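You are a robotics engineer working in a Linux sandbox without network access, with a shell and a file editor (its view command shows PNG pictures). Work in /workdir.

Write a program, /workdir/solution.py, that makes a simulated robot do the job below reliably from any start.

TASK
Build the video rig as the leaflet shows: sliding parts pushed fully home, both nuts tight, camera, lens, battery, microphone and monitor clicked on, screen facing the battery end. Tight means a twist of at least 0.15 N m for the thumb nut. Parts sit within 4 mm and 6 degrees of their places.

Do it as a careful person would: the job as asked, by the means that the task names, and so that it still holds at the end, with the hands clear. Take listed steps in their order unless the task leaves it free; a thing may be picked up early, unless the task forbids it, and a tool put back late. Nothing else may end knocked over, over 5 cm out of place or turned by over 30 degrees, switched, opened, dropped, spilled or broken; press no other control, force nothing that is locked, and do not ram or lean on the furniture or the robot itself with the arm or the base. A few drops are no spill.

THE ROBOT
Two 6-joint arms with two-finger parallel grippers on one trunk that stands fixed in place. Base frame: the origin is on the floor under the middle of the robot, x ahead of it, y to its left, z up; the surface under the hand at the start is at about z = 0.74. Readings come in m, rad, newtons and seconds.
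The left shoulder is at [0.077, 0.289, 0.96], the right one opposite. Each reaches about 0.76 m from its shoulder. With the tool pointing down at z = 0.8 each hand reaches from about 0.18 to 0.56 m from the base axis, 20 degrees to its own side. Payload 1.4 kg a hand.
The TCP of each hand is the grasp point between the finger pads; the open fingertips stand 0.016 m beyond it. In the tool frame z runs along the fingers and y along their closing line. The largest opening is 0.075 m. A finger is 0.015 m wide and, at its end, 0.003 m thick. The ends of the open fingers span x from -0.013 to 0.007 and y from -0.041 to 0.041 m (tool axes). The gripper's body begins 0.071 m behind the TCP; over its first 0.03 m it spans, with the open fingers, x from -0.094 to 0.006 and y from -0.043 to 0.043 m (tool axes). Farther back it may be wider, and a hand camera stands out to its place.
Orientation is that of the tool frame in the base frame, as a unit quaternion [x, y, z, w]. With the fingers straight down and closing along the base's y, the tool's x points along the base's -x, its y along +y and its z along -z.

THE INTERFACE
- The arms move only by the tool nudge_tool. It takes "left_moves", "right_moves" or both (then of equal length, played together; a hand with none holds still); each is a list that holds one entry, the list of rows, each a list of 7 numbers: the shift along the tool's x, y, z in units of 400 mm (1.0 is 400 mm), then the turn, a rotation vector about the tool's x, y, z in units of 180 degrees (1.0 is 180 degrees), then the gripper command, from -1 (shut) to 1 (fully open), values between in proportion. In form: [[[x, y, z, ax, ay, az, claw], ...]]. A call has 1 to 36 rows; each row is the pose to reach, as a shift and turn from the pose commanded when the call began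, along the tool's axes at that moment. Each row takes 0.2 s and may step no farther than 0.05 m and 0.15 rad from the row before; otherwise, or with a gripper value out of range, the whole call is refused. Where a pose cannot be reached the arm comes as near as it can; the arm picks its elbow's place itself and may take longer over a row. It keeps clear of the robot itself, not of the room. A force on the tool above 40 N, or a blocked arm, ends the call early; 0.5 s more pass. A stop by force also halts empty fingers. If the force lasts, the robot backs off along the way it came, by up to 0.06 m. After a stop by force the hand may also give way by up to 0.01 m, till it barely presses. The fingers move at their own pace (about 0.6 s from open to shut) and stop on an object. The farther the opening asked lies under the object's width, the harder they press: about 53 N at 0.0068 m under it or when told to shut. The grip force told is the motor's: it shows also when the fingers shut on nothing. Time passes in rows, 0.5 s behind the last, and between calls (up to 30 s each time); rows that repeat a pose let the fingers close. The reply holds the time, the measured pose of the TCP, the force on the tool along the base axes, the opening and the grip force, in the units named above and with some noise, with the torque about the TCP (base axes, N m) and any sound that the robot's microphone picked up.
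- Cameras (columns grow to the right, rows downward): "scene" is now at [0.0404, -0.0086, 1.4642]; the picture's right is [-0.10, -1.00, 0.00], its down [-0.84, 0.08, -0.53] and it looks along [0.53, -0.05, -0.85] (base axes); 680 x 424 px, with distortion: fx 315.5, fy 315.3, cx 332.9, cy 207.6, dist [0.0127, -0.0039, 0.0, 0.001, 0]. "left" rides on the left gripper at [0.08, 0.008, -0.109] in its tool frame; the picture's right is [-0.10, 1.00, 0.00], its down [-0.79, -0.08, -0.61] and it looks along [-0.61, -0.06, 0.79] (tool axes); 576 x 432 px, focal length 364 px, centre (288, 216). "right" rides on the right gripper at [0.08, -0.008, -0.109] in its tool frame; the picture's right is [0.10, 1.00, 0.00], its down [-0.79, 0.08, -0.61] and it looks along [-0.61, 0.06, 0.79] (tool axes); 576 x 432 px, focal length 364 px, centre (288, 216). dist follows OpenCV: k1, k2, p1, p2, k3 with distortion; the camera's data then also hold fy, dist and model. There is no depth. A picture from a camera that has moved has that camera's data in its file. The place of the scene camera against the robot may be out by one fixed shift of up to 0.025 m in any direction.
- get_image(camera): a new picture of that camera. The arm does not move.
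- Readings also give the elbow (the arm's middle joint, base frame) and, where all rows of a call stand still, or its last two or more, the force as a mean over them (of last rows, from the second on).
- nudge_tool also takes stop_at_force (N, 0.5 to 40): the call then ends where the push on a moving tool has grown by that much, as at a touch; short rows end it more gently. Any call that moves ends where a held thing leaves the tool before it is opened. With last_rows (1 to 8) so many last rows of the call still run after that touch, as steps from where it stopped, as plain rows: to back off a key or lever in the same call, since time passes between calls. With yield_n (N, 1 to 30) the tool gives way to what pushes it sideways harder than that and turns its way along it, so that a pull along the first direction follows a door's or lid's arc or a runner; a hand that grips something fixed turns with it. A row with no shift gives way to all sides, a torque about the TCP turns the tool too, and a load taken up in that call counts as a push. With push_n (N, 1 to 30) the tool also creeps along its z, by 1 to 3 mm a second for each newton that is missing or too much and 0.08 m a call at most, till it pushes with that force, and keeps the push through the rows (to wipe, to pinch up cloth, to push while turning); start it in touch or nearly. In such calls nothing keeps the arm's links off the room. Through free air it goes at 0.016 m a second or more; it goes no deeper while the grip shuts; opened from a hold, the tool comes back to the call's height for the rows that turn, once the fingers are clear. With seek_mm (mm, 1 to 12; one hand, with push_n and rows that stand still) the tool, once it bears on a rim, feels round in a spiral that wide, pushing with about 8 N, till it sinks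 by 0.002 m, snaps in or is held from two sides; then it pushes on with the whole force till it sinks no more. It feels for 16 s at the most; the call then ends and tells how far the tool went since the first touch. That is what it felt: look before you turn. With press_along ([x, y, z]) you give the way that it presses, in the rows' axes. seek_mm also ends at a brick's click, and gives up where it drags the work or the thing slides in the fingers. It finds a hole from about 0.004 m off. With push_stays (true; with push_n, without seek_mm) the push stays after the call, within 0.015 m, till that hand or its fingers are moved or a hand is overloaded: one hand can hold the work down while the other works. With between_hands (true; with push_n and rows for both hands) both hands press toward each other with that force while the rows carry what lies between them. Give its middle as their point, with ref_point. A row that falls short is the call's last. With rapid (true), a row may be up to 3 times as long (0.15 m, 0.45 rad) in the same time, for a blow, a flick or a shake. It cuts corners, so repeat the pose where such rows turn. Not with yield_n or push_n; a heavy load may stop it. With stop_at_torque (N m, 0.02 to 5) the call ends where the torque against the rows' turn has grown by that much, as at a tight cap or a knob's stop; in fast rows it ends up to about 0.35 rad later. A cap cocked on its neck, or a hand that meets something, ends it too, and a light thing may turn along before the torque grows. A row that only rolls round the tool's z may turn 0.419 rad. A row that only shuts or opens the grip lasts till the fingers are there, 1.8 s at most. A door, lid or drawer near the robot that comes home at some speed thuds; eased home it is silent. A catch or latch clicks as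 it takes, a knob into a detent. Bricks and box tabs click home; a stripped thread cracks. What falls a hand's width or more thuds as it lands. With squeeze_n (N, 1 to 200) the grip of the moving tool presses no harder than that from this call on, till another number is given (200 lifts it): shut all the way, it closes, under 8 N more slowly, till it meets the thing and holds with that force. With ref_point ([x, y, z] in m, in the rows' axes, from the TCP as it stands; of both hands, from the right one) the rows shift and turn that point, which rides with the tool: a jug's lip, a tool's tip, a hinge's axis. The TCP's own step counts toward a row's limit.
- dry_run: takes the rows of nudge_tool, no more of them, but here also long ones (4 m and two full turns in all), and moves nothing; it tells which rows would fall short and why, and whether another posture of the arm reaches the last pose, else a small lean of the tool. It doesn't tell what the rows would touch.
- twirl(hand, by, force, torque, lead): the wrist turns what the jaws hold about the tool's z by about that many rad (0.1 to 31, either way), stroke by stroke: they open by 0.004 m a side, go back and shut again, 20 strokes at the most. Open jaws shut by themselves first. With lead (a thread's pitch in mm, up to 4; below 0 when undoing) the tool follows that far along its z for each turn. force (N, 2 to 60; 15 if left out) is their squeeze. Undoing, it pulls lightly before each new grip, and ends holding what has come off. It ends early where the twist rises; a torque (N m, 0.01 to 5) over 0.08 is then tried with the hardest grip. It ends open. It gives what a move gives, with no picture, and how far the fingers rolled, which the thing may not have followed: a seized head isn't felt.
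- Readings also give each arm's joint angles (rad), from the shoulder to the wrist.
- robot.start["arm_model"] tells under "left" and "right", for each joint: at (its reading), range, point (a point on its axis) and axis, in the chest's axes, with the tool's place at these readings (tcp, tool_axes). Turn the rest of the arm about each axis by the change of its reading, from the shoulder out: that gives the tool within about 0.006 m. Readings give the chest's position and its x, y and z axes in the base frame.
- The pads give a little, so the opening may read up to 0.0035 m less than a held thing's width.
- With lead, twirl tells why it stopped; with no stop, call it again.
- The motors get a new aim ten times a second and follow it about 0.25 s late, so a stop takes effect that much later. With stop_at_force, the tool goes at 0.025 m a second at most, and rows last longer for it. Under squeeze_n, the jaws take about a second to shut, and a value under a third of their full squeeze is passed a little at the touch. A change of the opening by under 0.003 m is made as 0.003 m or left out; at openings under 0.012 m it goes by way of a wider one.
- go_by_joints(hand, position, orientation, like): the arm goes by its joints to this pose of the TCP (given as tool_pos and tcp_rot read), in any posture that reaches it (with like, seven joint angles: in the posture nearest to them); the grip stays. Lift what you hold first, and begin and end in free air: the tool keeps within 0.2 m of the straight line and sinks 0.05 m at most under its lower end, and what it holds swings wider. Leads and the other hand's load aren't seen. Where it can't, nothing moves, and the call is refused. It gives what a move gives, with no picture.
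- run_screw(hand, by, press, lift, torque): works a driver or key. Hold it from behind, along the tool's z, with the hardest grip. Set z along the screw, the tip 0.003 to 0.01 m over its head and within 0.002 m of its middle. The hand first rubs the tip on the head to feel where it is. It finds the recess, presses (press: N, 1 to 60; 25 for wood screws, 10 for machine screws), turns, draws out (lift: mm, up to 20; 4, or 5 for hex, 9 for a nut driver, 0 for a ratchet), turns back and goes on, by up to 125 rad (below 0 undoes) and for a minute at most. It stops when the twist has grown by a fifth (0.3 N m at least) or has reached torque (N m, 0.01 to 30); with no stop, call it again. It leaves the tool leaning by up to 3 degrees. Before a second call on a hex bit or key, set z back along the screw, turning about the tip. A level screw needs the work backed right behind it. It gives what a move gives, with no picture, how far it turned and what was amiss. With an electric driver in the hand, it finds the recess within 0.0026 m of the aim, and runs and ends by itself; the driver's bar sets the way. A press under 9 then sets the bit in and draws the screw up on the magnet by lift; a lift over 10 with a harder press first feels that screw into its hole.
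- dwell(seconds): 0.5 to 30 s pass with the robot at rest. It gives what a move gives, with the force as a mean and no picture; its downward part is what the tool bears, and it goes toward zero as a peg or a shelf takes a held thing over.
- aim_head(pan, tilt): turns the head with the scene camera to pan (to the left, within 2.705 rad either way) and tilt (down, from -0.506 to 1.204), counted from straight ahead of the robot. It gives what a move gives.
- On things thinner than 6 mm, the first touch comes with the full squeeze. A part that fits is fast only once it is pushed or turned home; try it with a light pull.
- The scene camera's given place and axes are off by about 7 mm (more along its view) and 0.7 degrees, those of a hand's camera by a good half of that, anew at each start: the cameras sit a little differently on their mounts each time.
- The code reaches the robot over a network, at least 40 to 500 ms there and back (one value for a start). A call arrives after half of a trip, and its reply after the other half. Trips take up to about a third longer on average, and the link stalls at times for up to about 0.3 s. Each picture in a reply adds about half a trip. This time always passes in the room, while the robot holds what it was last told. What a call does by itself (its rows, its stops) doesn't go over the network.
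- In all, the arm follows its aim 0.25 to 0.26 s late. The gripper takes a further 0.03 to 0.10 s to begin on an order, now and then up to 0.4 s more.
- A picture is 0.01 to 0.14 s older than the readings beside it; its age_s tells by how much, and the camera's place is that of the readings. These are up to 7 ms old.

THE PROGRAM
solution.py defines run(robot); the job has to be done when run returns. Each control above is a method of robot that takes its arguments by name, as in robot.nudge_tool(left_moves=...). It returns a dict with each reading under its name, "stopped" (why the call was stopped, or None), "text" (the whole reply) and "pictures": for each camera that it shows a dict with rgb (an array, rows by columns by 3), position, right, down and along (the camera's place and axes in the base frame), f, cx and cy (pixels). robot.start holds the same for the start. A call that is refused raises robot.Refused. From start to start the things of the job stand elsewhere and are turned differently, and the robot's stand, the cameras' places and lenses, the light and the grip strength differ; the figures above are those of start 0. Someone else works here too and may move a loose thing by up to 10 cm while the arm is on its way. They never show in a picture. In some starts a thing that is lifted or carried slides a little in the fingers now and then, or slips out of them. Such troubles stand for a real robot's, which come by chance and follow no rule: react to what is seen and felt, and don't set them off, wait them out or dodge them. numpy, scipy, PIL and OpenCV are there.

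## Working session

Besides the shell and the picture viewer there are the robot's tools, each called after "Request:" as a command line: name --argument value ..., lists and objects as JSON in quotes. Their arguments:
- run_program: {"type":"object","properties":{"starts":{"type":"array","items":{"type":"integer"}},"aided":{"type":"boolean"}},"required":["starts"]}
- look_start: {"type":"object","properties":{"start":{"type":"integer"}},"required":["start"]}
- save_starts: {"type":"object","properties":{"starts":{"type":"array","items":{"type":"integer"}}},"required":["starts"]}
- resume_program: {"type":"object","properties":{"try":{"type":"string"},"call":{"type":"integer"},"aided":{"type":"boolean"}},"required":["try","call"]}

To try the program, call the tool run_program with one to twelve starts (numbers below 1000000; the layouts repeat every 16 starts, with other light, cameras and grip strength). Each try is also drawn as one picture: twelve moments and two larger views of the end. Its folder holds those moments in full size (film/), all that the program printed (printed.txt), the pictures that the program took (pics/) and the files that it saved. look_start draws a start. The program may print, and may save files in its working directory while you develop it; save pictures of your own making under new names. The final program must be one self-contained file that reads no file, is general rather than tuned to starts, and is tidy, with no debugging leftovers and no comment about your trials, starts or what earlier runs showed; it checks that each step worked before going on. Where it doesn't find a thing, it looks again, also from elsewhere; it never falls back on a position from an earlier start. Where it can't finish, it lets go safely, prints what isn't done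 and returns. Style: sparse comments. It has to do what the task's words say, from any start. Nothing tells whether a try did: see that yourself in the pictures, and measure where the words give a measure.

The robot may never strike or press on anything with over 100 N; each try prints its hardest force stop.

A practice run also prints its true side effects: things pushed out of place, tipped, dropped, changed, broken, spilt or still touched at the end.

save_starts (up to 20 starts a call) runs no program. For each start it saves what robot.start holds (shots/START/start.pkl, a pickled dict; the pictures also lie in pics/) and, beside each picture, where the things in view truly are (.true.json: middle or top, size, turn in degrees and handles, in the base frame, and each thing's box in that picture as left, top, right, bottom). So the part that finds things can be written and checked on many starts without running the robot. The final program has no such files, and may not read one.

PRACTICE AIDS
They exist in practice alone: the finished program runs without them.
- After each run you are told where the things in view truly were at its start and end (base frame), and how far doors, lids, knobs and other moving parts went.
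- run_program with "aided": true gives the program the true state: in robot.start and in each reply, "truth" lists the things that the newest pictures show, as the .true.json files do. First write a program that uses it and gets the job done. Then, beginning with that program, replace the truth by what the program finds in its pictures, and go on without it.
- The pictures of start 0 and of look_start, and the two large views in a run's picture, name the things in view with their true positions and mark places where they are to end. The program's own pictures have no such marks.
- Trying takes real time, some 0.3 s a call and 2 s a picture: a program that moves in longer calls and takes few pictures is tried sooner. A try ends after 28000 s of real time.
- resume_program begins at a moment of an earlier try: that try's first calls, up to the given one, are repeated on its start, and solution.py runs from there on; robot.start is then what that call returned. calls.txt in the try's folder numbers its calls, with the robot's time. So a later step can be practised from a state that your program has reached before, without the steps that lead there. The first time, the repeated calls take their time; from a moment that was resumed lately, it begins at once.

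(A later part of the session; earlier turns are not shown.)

```bash
cd /workdir; ls; wc -l dev/*.py; cat solution.py
```

```text
dev
pics
runs
shots
solution.py
start0
tmp
   223 dev/arm.py
   194 dev/build.py
    27 dev/colstat.py
    27 dev/crops.py
    49 dev/data.py
   142 dev/detect.py
    24 dev/dettest.py
     4 dev/ed.py
    69 dev/explore.py
    57 dev/geom.py
   145 dev/grasps.py
   126 dev/ground.py
    79 dev/hand.py
    16 dev/handview.py
    53 dev/harness.py
   270 dev/job.py
   159 dev/kin.py
    37 dev/kinfit.py
    12 dev/kinfit0.py
    48 dev/models.py
    16 dev/mont.py
   165 dev/motion.py
    30 dev/pickviews.py
   180 dev/plan.py
    29 dev/plantest.py
    35 dev/sdata.py
    49 dev/shapes.py
    28 dev/sitetest.py
   155 dev/skills.py
    68 dev/space.py
    21 dev/topview.py
   375 dev/vision.py
   263 dev/world.py
  3175 total
import sys; sys.path.insert(0,'/workdir/dev')
from harness import *
from job import *
def run(robot):
    w,s=begin(Builder,robot); log=[]; sweep=w.sweep
    def f(arm,poses):
        r=sweep(arm,poses); log.append((arm.side,r)); return r
    w.sweep=f; T={}; g=w.robot.r.get_image
    class R(Proxy):
        def get_image(s,**k):
            r=g(**k); s.n+=1
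            for t in r.get('truth',[]): T[t['name'],tuple(np.round(t['centre'],2))]=t
            return r
    w.robot.__class__=R
    try: w.survey()
    except Trouble as e: print(e)
    pickle.dump((robot.start,log,list(T.values())),open('shots.pkl','wb')); save(w,'survey')
```

```bash
cd /workdir; wc -c dev/{kin,shapes,models,vision,hand,space,arm,detect,world,motion,grasps,plan,skills,ground,build,job}.py
```

```text
## ctx 6: rod looked thin (mirrors table) -> swell nuisance in Fit. Entry: go by POSITION to contact first (force feed-forward drifts sideways in free air), then 2 N + 8 mm stir: captures 4-5 mm. seek_mm drifts 15 mm: don't use. Flex ~0.5 mm/N horizontally.
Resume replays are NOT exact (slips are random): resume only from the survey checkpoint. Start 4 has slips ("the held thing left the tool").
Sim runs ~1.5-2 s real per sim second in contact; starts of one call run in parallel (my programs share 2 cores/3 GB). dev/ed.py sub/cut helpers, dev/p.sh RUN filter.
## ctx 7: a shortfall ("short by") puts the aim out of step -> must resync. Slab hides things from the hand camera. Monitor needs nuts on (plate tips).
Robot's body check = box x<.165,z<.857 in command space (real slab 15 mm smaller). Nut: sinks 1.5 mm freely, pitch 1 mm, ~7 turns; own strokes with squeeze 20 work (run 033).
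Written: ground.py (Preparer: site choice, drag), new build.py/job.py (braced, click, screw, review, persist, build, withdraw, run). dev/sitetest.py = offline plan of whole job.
  4473 dev/kin.py
  2147 dev/shapes.py
  4039 dev/models.py
 18942 dev/vision.py
  4227 dev/hand.py
  2953 dev/space.py
  9760 dev/arm.py
  7197 dev/detect.py
 12551 dev/world.py
  8057 dev/motion.py
  8666 dev/grasps.py
 10204 dev/plan.py
  8633 dev/skills.py
  7203 dev/ground.py
 11729 dev/build.py
 12754 dev/job.py
133535 total
```

```bash
cd /workdir/dev; cat harness.py ed.py p.sh sitetest.py plantest.py; cat world.py
```

```text
import sys,os,pickle,time,glob,traceback; sys.path.insert(0,'/workdir/dev')
import numpy as np
np.set_printoptions(precision=1,suppress=True,linewidth=170)
class Proxy:
    def __init__(s,robot,n=0): s.r,s.start,s.n,s.truth,s.log=robot,robot.start,n,[],[]
    def __getattr__(s,k):
        f=getattr(s.r,k)
        if k=='Refused': return f
        def g(**kw):
            r=f(**kw); s.n+=1
            if r.get('truth'): s.truth=r['truth']
            return r
        return g
def save(w,tag):
    r=w.robot; keep=[(a.robot,a.blocks,a.reply) for a in w.arms]; w.robot=None
    for a in w.arms: a.robot,a.blocks,a.reply=None,{},None
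    import copyreg,vision
    names={id(m):k for k,m in vision.MODELS.items()}
    class P(pickle.Pickler):
        def persistent_id(s,o): return names.get(id(o)) if isinstance(o,vision.Model) else str(sys.modules['grasps'].STEPS.index(o)) if type(o).__name__=='Step' else None
    P(open(f'ck_{tag}.pkl','wb')).dump((w.__dict__,r.n)); sys.modules['kin'].dbg(f'[ck {tag} call {r.n}]')
    w.robot=r
    for a,k in zip(w.arms,keep): a.robot,a.blocks,a.reply=k
def load(cls,robot,path):
    import vision
    class U(pickle.Unpickler):
        def persistent_load(s,k): return sys.modules['grasps'].STEPS[int(k)] if k.isdigit() else vision.MODELS[k]
    d,n=U(open(glob.glob(path)[0],'rb')).load(); w=cls.__new__(cls); w.__dict__=d; w.robot=robot and Proxy(robot,n)
    for a in w.arms: a.robot=w.robot; a.clicked=False
    if robot:
        import kin,cv2; cv2.setNumThreads(1); kin.LOG.append(open('log.txt','w')); overlays()
        for a in w.arms: a.note(robot.start)
    return w
def overlays():
    import kin,data,cv2
    n=[0]
    def f(view,bodies):
        bodies=[b for b in bodies if np.linalg.norm(b[1][:3,3])<0.4]
        cv2.imwrite(f'ov{n[0]:03d}.jpg',data.draw(view,bodies)[::-1,::-1]); kin.dbg(f'    [ov{n[0]}]'); n[0]+=1
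    kin.SHOTS.append(f)
def picview(w,path,width=0.0):
    import json,cv2,data,explore,kin,arm as A
    side='left' if 'left' in os.path.basename(path) else 'right'
    p=json.load(open(path[:-3]+'json')); p['rgb']=cv2.imread(path)[...,::-1]
    return A.HandView(w.arms[side=='right'],p,kin.ik_all(side,data.campose(p)@kin.inv(explore.CAM[side])),width)
def begin(cls,robot):
    import kin,cv2; cv2.setNumThreads(1); kin.LOG.append(open('log.txt','w')); overlays()
    return cls(Proxy(robot)),int(os.getcwd().split('start')[-1])
def marks(cls):
    t0=time.time()
    def mark(w,tag):
        save(w,f'{len(w.done):02d}{tag}'); return f'DONE {tag} call {w.robot.n} real {time.time()-t0:.0f} cpu {time.process_time():.0f} sim {w.arms[0].reply["clock"]}/{w.arms[1].reply["clock"]}'
    cls.mark=mark
def sub(f,a,b,n=1):
    f='/workdir/dev/'+f; s=open(f).read(); assert s.count(a)>=1,(f,a); open(f,'w').write(s.replace(a,b,n))
def cut(f,a,b,new):
    f='/workdir/dev/'+f; s=open(f).read(); i=s.index(a); j=s.index(b,i+1) if b else len(s); open(f,'w').write(s[:i]+new+s[j:])
#!/bin/bash
# p.sh run-prefix [grep -v pattern]
grep -vE "${2:-push|host|vantage|\[ov}" /workdir/runs/$1*/log.txt | cut -c1-${W:-130}
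from plantest import *
from ground import *
np.set_printoptions(precision=1,suppress=True,linewidth=170)
import kin; kin.LOG.append(open('/dev/null','w'))
class T(Preparer):
    def carry_out(s,leg,finish=None): s.out.append('>'+leg.thing.name[:3]); s.lay(leg.thing,leg.place)
    def drag(s,goal): s.out.append('D'); s.lay(s.base,goal)
for s in map(int,sys.argv[1:]):
    w=truth_world(s,T); w.out=out=[]; t0=time.time(); B0=w.base.M
    w.table=ConvexHull(np.array(corners((0.16,0.72),(-0.5,0.68),(0,)))[:,:2]).equations
    w.rate_sites(); c0=w.reach_cost(B0[None])
    for _ in range(20):
        if w.make_room(): break
    out.insert(0,f'{[np.r_[M[:2,3]*1000,np.degrees(yaw_of(M))].round().astype(int).tolist() for M in (B0,w.site)]} {c0}->{w.reach_cost(w.site[None])} {time.time()-t0:.0f}s'); out.append('\n   ')
    keep=outline(lanes(w.site))
    for step in STEPS:
        w.step=step; o=''
        for _ in range(8):
            c=[t for t in w.all(step.name) if t.lying]
            if not c: break
            r=min((w.plan(t,step,keep) for t in c),key=lambda l:l.cost)
            if not r.arm: o+='FAIL'; break
            o+=r.arm.side[0]+('*' if r.grasp.skewed else '')+('' if r.thing in c else '['+r.thing.name+']')
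            if r.place is None: o+=f'{r.cost:.1f}'; break
            w.lay(r.thing,r.place)
        out.append(step.name[:3]+':'+o)
        if c: r.thing.ride(w.base,step.place); w.done[step]=r.thing
    print(s,' '.join(out),flush=True)
import sys; sys.path.insert(0,'/workdir/dev')
from plan import *
from data import NAMES,true_pose,truths
import pickle,time
class Fake:
    def __init__(s,start): s.start=start
def truth_world(s,cls=Planner):
    w=cls(Fake(pickle.load(open(f'/workdir/shots/{s}/start.pkl','rb'))))
    for t in truths(s):
        if t['name'] in NAMES:
            n,M=true_pose(t); th=Thing(n); w.things.append(th)
            w.lay(th,M)
    w.table=ConvexHull(np.array(corners((0.2,0.72),(-0.47,0.68),(0,)))[:,:2]).equations
    w.leaflet=on_table(*{0:(.75,.15),1:(.61,.03),2:(.67,.12),3:(.67,.18),4:(.61,.19),5:(.69,.06),6:(.62,.06),7:(.72,.01),8:(.64,-.06),9:(.68,-.05),10:(.74,0),11:(.55,-.07),12:(.66,0),13:(.67,-.06),14:(.62,-.07),15:(.56,0)}[s],0)
    for f in w.all('filter'):
        if not w.all('filter rest'): w.things.append(Thing('filter rest')); w.lay(w.things[-1],f.M@shift(z=-0.0044))
    return w
if __name__=='__main__':
  print({n:len(usable(n,'left')) for n in GRASPS})
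  for s in map(int,sys.argv[1:]):
    w=truth_world(s); B=on_table(0.36,-0.03,-PI/2); out=[]; t0=time.time()
    w.things=[t for t in w.things if t.name!='base']; keep=outline(lanes(B)); w.site=B
    for step in STEPS:
        c=w.all(step.name)
        if not c: continue
        c.sort(key=lambda t:w.plan(t,step,keep)[0]); r=w.plan(c[0],step,keep)
        out.append(step.name[:3]+':'+('FAIL' if r.arm is None else ''.join(a.side[0] for p,a,g,M in w.path[::2])+('*' if r.grasp.skewed else '')+('' if r.thing is c[0] else '['+r.thing.name+']')+f'/{r[0]:.1f}'))
        w.things.remove(c[0])
    print(s,round(time.time()-t0),' '.join(out),flush=True)
from arm import *
from detect import *

PLAIN = ('base', 'full rod rest', 'full filter rest', 'plate', 'focus', 'battery', 'mic')
KINDS = PLAIN + ('camera', 'full lens rest', 'matte', 'monitor', 'nut', 'nut')
# Turns about a part's middle that leave it looking much the same.
TWINS = {'camera': [rz(PI)], 'battery': [rx(PI), rx(QUARTER), rx(-QUARTER)], 'matte': [rz(PI)], 'lens': [rz(PI)]}


def yaw_of(M):
    return np.arctan2(M[1, 0] - M[0, 1], M[0, 0] + M[1, 1])


def turned(model, M, R):
    return M @ pose(R, model.centre - R @ model.centre)


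def doubt(view, model, M, slide, spin, shift=0.0025, turn=0.012):
    """Covariance of a pose in a view: the camera's own, and the thing's sliding and spinning on the table."""
    A, up = adjoint(inv(M)), M[:3, :3].T @ view.up
    spinning = np.r_[np.cross(model.centre, up), up]
    cov = A @ spread(shift, turn) @ A.T + spin ** 2 * np.outer(spinning, spinning)
    cov[:3, :3] += slide ** 2 * (np.eye(3) - np.outer(up, up))
    return cov


class Match(Fit):
    """A fit, with how much of the thing shows and how well edges and colours agree."""

    def __init__(self, view, model, M, cov, others=(), wide=True):
        super().__init__(view, model, M, cov, others, wide)
        self.view = view
        self.shown, self.colours, surroundings = agreement(view, model, self.M, others)
        self.quality = self.score * self.colours * (0.5 + 0.5 * surroundings)

    @property
    def place(self):
        return self.view.pose @ self.M


class Spot:
    """Where a thing lies on the table, with its sightings there."""

    def __init__(self, M, stance):
        P = M @ inv(stance)
        self.P, self.stance, self.sightings = on_table(P[0, 3], P[1, 3], yaw_of(P)), stance, []

    @property
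    def M(self):
        return self.P @ self.stance

    def add(self, match):
        view, A = match.view, adjoint(inv(match.M))
        K = np.linalg.inv(np.eye(6) + match.info @ A @ spread(0.0015, 0.008) @ A.T)
        self.sightings.append((view.arm, view.read, view.arm.mount @ match.M, K @ match.info, K @ match.pull))


def adjust(arms, spots, rounds=2, tolerance=3.0):
    """Fits the arms' joint errors and the spots to all sightings."""
    spots = [s for s in spots if s.sightings]
    firmness = np.r_[np.tile(1 / ERROR_SPREAD ** 2, 2), np.tile([400, 400, 10], len(spots))]
    for _ in range(rounds):
        H, g = np.diag(firmness), np.zeros(len(firmness))
        for arm, k in zip(arms, (slice(0, 12), slice(12, 24))):
            g[k] = H[k, k] @ (USUAL_ERRORS - arm.errors) - arm.tip_firmness @ arm.errors
            H[k, k] += arm.tip_firmness
        for i, spot in enumerate(spots):
            B = adjoint(inv(spot.stance))[:, [0, 1, 5]]
            for arm, read, seen, W, pull in spot.sightings:
                M = arm.at(read + arm.error_at(read)) @ seen
                J = arm.sensitivity(read, M[:3, 3])
                A, off = np.hstack([-(M[:3, :3].T @ J.reshape(2, 3, 12)).reshape(6, 12), B]), twist_between(M, spot.M)
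                k = np.r_[12 * arms.index(arm) + np.arange(12), 24 + 3 * i + np.arange(3)]
                weight = 1 / (1 + off @ W @ off / tolerance ** 2)
                H[np.ix_(k, k)] += weight * A.T @ W @ A
                g[k] += weight * A.T @ (pull - W @ off)
        step = np.linalg.solve(H, g)
        for arm, change in zip(arms, step[:24].reshape(2, 12)):
            arm.errors = arm.errors + change
        for spot, (x, y, yaw) in zip(spots, step[24:].reshape(-1, 3)):
            spot.P = spot.P @ pose(rz(yaw), (x, y, 0))


class Thing:
    """A part or a rest. It rides on a carrier: a spot, a hand or the base."""

    def __init__(self, name):
        self.name, self.model, self.carrier, self.offset = name, MODELS[name], None, np.eye(4)
        self.failed, self.astray, self.stuck, self.fast = [], False, False, False

    def ride(self, carrier, offset=np.eye(4)):
        self.carrier, self.offset, self.astray = carrier, offset, False

    @property
    def M(self):
        return self.carrier.M @ self.offset

    @property
    def centre(self):
        return apply(self.M, self.model.centre)

    @property
    def lying(self):
        return isinstance(self.carrier, Spot)

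    @property
    def loose(self):
        return self.lying and self.name != 'base'

    @property
    def portable(self):
        cradled = self.name in ('rod', 'filter') and self.centre[2] > TABLE + 0.015
        return self.loose and self.name not in CRADLED and not cradled and not self.stuck


@functools.lru_cache(400)
def candidates(view, name, fallen=False):
    model, found = MODELS[name], []
    for _, k, P in rough_poses(view, name, range(len(STANCES[name] if fallen else USUAL[name]))):
        M = inv(view.pose) @ P @ STANCES[name][k]
        found.append(Match(view, model, M, doubt(view, model, M, 0.003, 0.14, 0.006, 0.035)))
        found[-1].stance = STANCES[name][k]
    return [m for m in found if m.shown > 0.4 and m.quality > 0.2]


class World:
    """What is known of the things and of the arms' errors."""

    def __init__(self, robot):
        self.robot, self.arms, self.done = robot, [Arm(robot, side) for side in SIDE], {}
        self.things, self.spots, self.table, self.leaflet = [], [], np.zeros((1, 3)), on_table(0.55, 0.05, 0)

    def all(self, name):
        return [t for t in self.things if t.name == name]

    @property
    def base(self):
        return self.all('base')[0]

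    def bodies(self, *without, view=None):
        frame = inv(view.pose) if view else np.eye(4)
        bodies = [(t.model, frame @ t.M) for t in self.things if t not in without and t.carrier]
        return bodies + [(SLAB, frame)] * bool(view)

    def lay(self, thing, M, stance=None):
        if stance is None:
            stance = max(STANCES[thing.name], key=lambda S: M[2, :3] @ S[2, :3] - abs(M[2, 3] - TABLE - S[2, 3]))
        self.spots.append(Spot(M, stance))
        thing.ride(self.spots[-1])

    def match(self, view, thing, slide=0.002, spin=0.03, M=None):
        M = inv(view.pose) @ (thing.M if M is None else M)
        return Match(view, thing.model, M, doubt(view, thing.model, M, slide, spin), self.bodies(thing, view=view))

    def matches(self, views, thing, M=None):
        centre = apply(thing.M if M is None else M, thing.model.centre)
        found = []
        for view in views:
            c = apply(inv(view.pose), centre)
            if 0.03 < c[2] < 0.7 and view.inside(view.project(c), -0.5 * thing.model.radius * view.f / c[2]):
                found.append(self.match(view, thing, 0.003, 0.05, M))
        return [m for m in found if m.shown > 0.25]

    def gone(self, thing, views):
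        """Whether these views show that a thing is no longer in its place."""
        looks = [agreement(v, thing.model, inv(v.pose) @ thing.M, self.bodies(thing, view=v))[:2] + (v,) for v in views
                 if 0.08 < apply(inv(v.pose), thing.centre)[2] < 0.55]
        looks = [(colours, view) for shown, colours, view in looks if shown > 0.55]
        if not looks or max(colours for colours, _ in looks) > 0.6:
            return False
        matches = [self.match(view, thing, 0.006, 0.08) for _, view in looks]
        return all(m.quality < 0.22 and m.shown > 0.4 for m in matches)

    def best_twin(self, thing, matches, lead=0.0):
        """The turn of a thing that its colours speak for, if not the one assumed."""
        votes = [(sum(preference(m.view, thing.model, m.M, turned(thing.model, m.M, R), self.bodies(thing, view=m.view))
                      for m in matches), R) for R in TWINS.get(thing.name, [])]
        vote, R = max(votes, key=lambda v: v[0], default=(0, None))
        return R if vote > lead else None

    def find(self, thing, views, fallen=False):
        """Looks for a thing anywhere in these views, and lays it where it is found."""
        model, guesses, best, most = thing.model, [], None, 0.08
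        for m in sorted((m for v in views for m in candidates(v, thing.name, fallen)), key=lambda m: -m.quality):
            spot = Spot(m.place, m.stance)
            free = body_distance(skin_balls(model, spot.M), self.bodies(thing)) > -0.004 and body_distance(
                np.r_[apply(spot.M, model.centre), 0][None], self.bodies(thing)) > 0.008
            near = [gap(spot.P, g.P) for g in guesses if g.stance is spot.stance]
            if free and len(guesses) < 6 and not any(d < 0.02 and (a < 0.3 or thing.name == 'nut') for d, a in near):
                guesses.append(spot)
        for spot in guesses:
            matches = self.matches(views, thing, spot.M)
            support = sum(m.shown * (m.quality - 0.28) for m in matches)
            if support > most:
                best, most = (spot, matches), support
        if not best:
            return False
        spot, matches = best
        R = self.best_twin(thing, matches)
        self.lay(thing, spot.M if R is None else turned(model, spot.M, R))
        for m in matches if R is None else self.matches(views, thing):
            if m.quality > 0.3:
                thing.carrier.add(m)
        adjust(self.arms, self.spots)
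        return True

    def calibrate(self, views):
        """A first fit of the arms' errors, on the things that are hard to mistake."""
        spots = []
        for name in PLAIN:
            found = [max(c, key=lambda m: m.quality) for c in (candidates(v, name) for v in views) if c]
            if found:
                best = max(found, key=lambda m: m.quality)
                spots.append(Spot(best.place, best.stance))
                for m in found:
                    d, a = gap(m.place, best.place)
                    if m.quality > 0.35 and d < 0.12 and a < 0.5:
                        spots[-1].add(m)
        for tolerance in (20, 8, 3):
            adjust(self.arms, spots, 3, tolerance)
        self.spots += spots
        return spots

    def map_table(self, views):
        """The outline of as much of the table as has been seen, and the foot of the leaflet."""
        x, y = np.meshgrid(np.arange(0.1, 1.0, 0.01), np.arange(-0.8, 0.8, 0.01))
        points, votes = np.stack([x, y, 0 * x + TABLE], -1), 0
        for view in views:
            P = apply(inv(view.pose), points)
            seen = np.where(P[..., 2] > 0.05, view.class_at(view.project(P)), len(CLASSES) - 1)
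            votes = votes + np.eye(len(CLASSES))[seen] / np.sum(P * P, -1, keepdims=True)
        green, light = (votes[..., CLASSES.index(k)] / (votes[..., :-1].sum(-1) + 1) for k in ('table', 'light'))
        mask = cv2.morphologyEx((green > 0.23).astype(np.uint8), cv2.MORPH_OPEN, np.ones((4, 4), np.uint8))
        _, labels, stats, _ = cv2.connectedComponentsWithStats(mask)
        if len(stats) > 1:
            self.table = ConvexHull(points[labels == 1 + stats[1:, cv2.CC_STAT_AREA].argmax(), :2]).equations
        u, v = np.meshgrid(np.arange(-30, 31), np.arange(-30, 31))
        most = 0.8
        for yaw in np.radians(np.arange(-20, 21, 2)):
            behind, aside = u * np.cos(yaw) + v * np.sin(yaw), np.abs(v * np.cos(yaw) - u * np.sin(yaw))
            inside = (behind > 0) & (behind < 8) & (aside < 22)
            around = (np.abs(behind) < 4) & (aside < 26) & ~inside
            score = cv2.filter2D(light - green, -1, inside / inside.sum()) + cv2.filter2D(green, -1, around / around.sum())
            if score.max() > most:
                most, self.leaflet = score.max(), on_table(x.flat[score.argmax()], y.flat[score.argmax()], yaw)

    def margin(self, points, edges=True):
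        """How far points of the table are from the leaflet and from the table's edges."""
        p = (points - self.leaflet[:2, 3]) @ self.leaflet[:2, :2]
        return np.minimum(-(points @ self.table[:, :2].T + self.table[:, 2]).max(-1) if edges else 1,
                          np.maximum(-p[..., 0], np.abs(p[..., 1]) - 0.23))

    def take_stock(self, views):
        """Finds the things that are still unknown, and parts the rests from what lies on them."""
        for thing in [t for t in self.things if not t.carrier]:
            if self.find(thing, views) and thing.name.startswith('full '):
                rest = Thing(thing.name[5:])
                self.lay(rest, thing.M)
                self.things[self.things.index(thing)] = rest
                for name, place in CRADLED[rest.name]:
                    self.things.append(Thing(name))
                    self.lay(self.things[-1], thing.M @ shift(*np.array(place) / 1000), STANCES[name][-1])
        return all(t.carrier for t in self.things)
```

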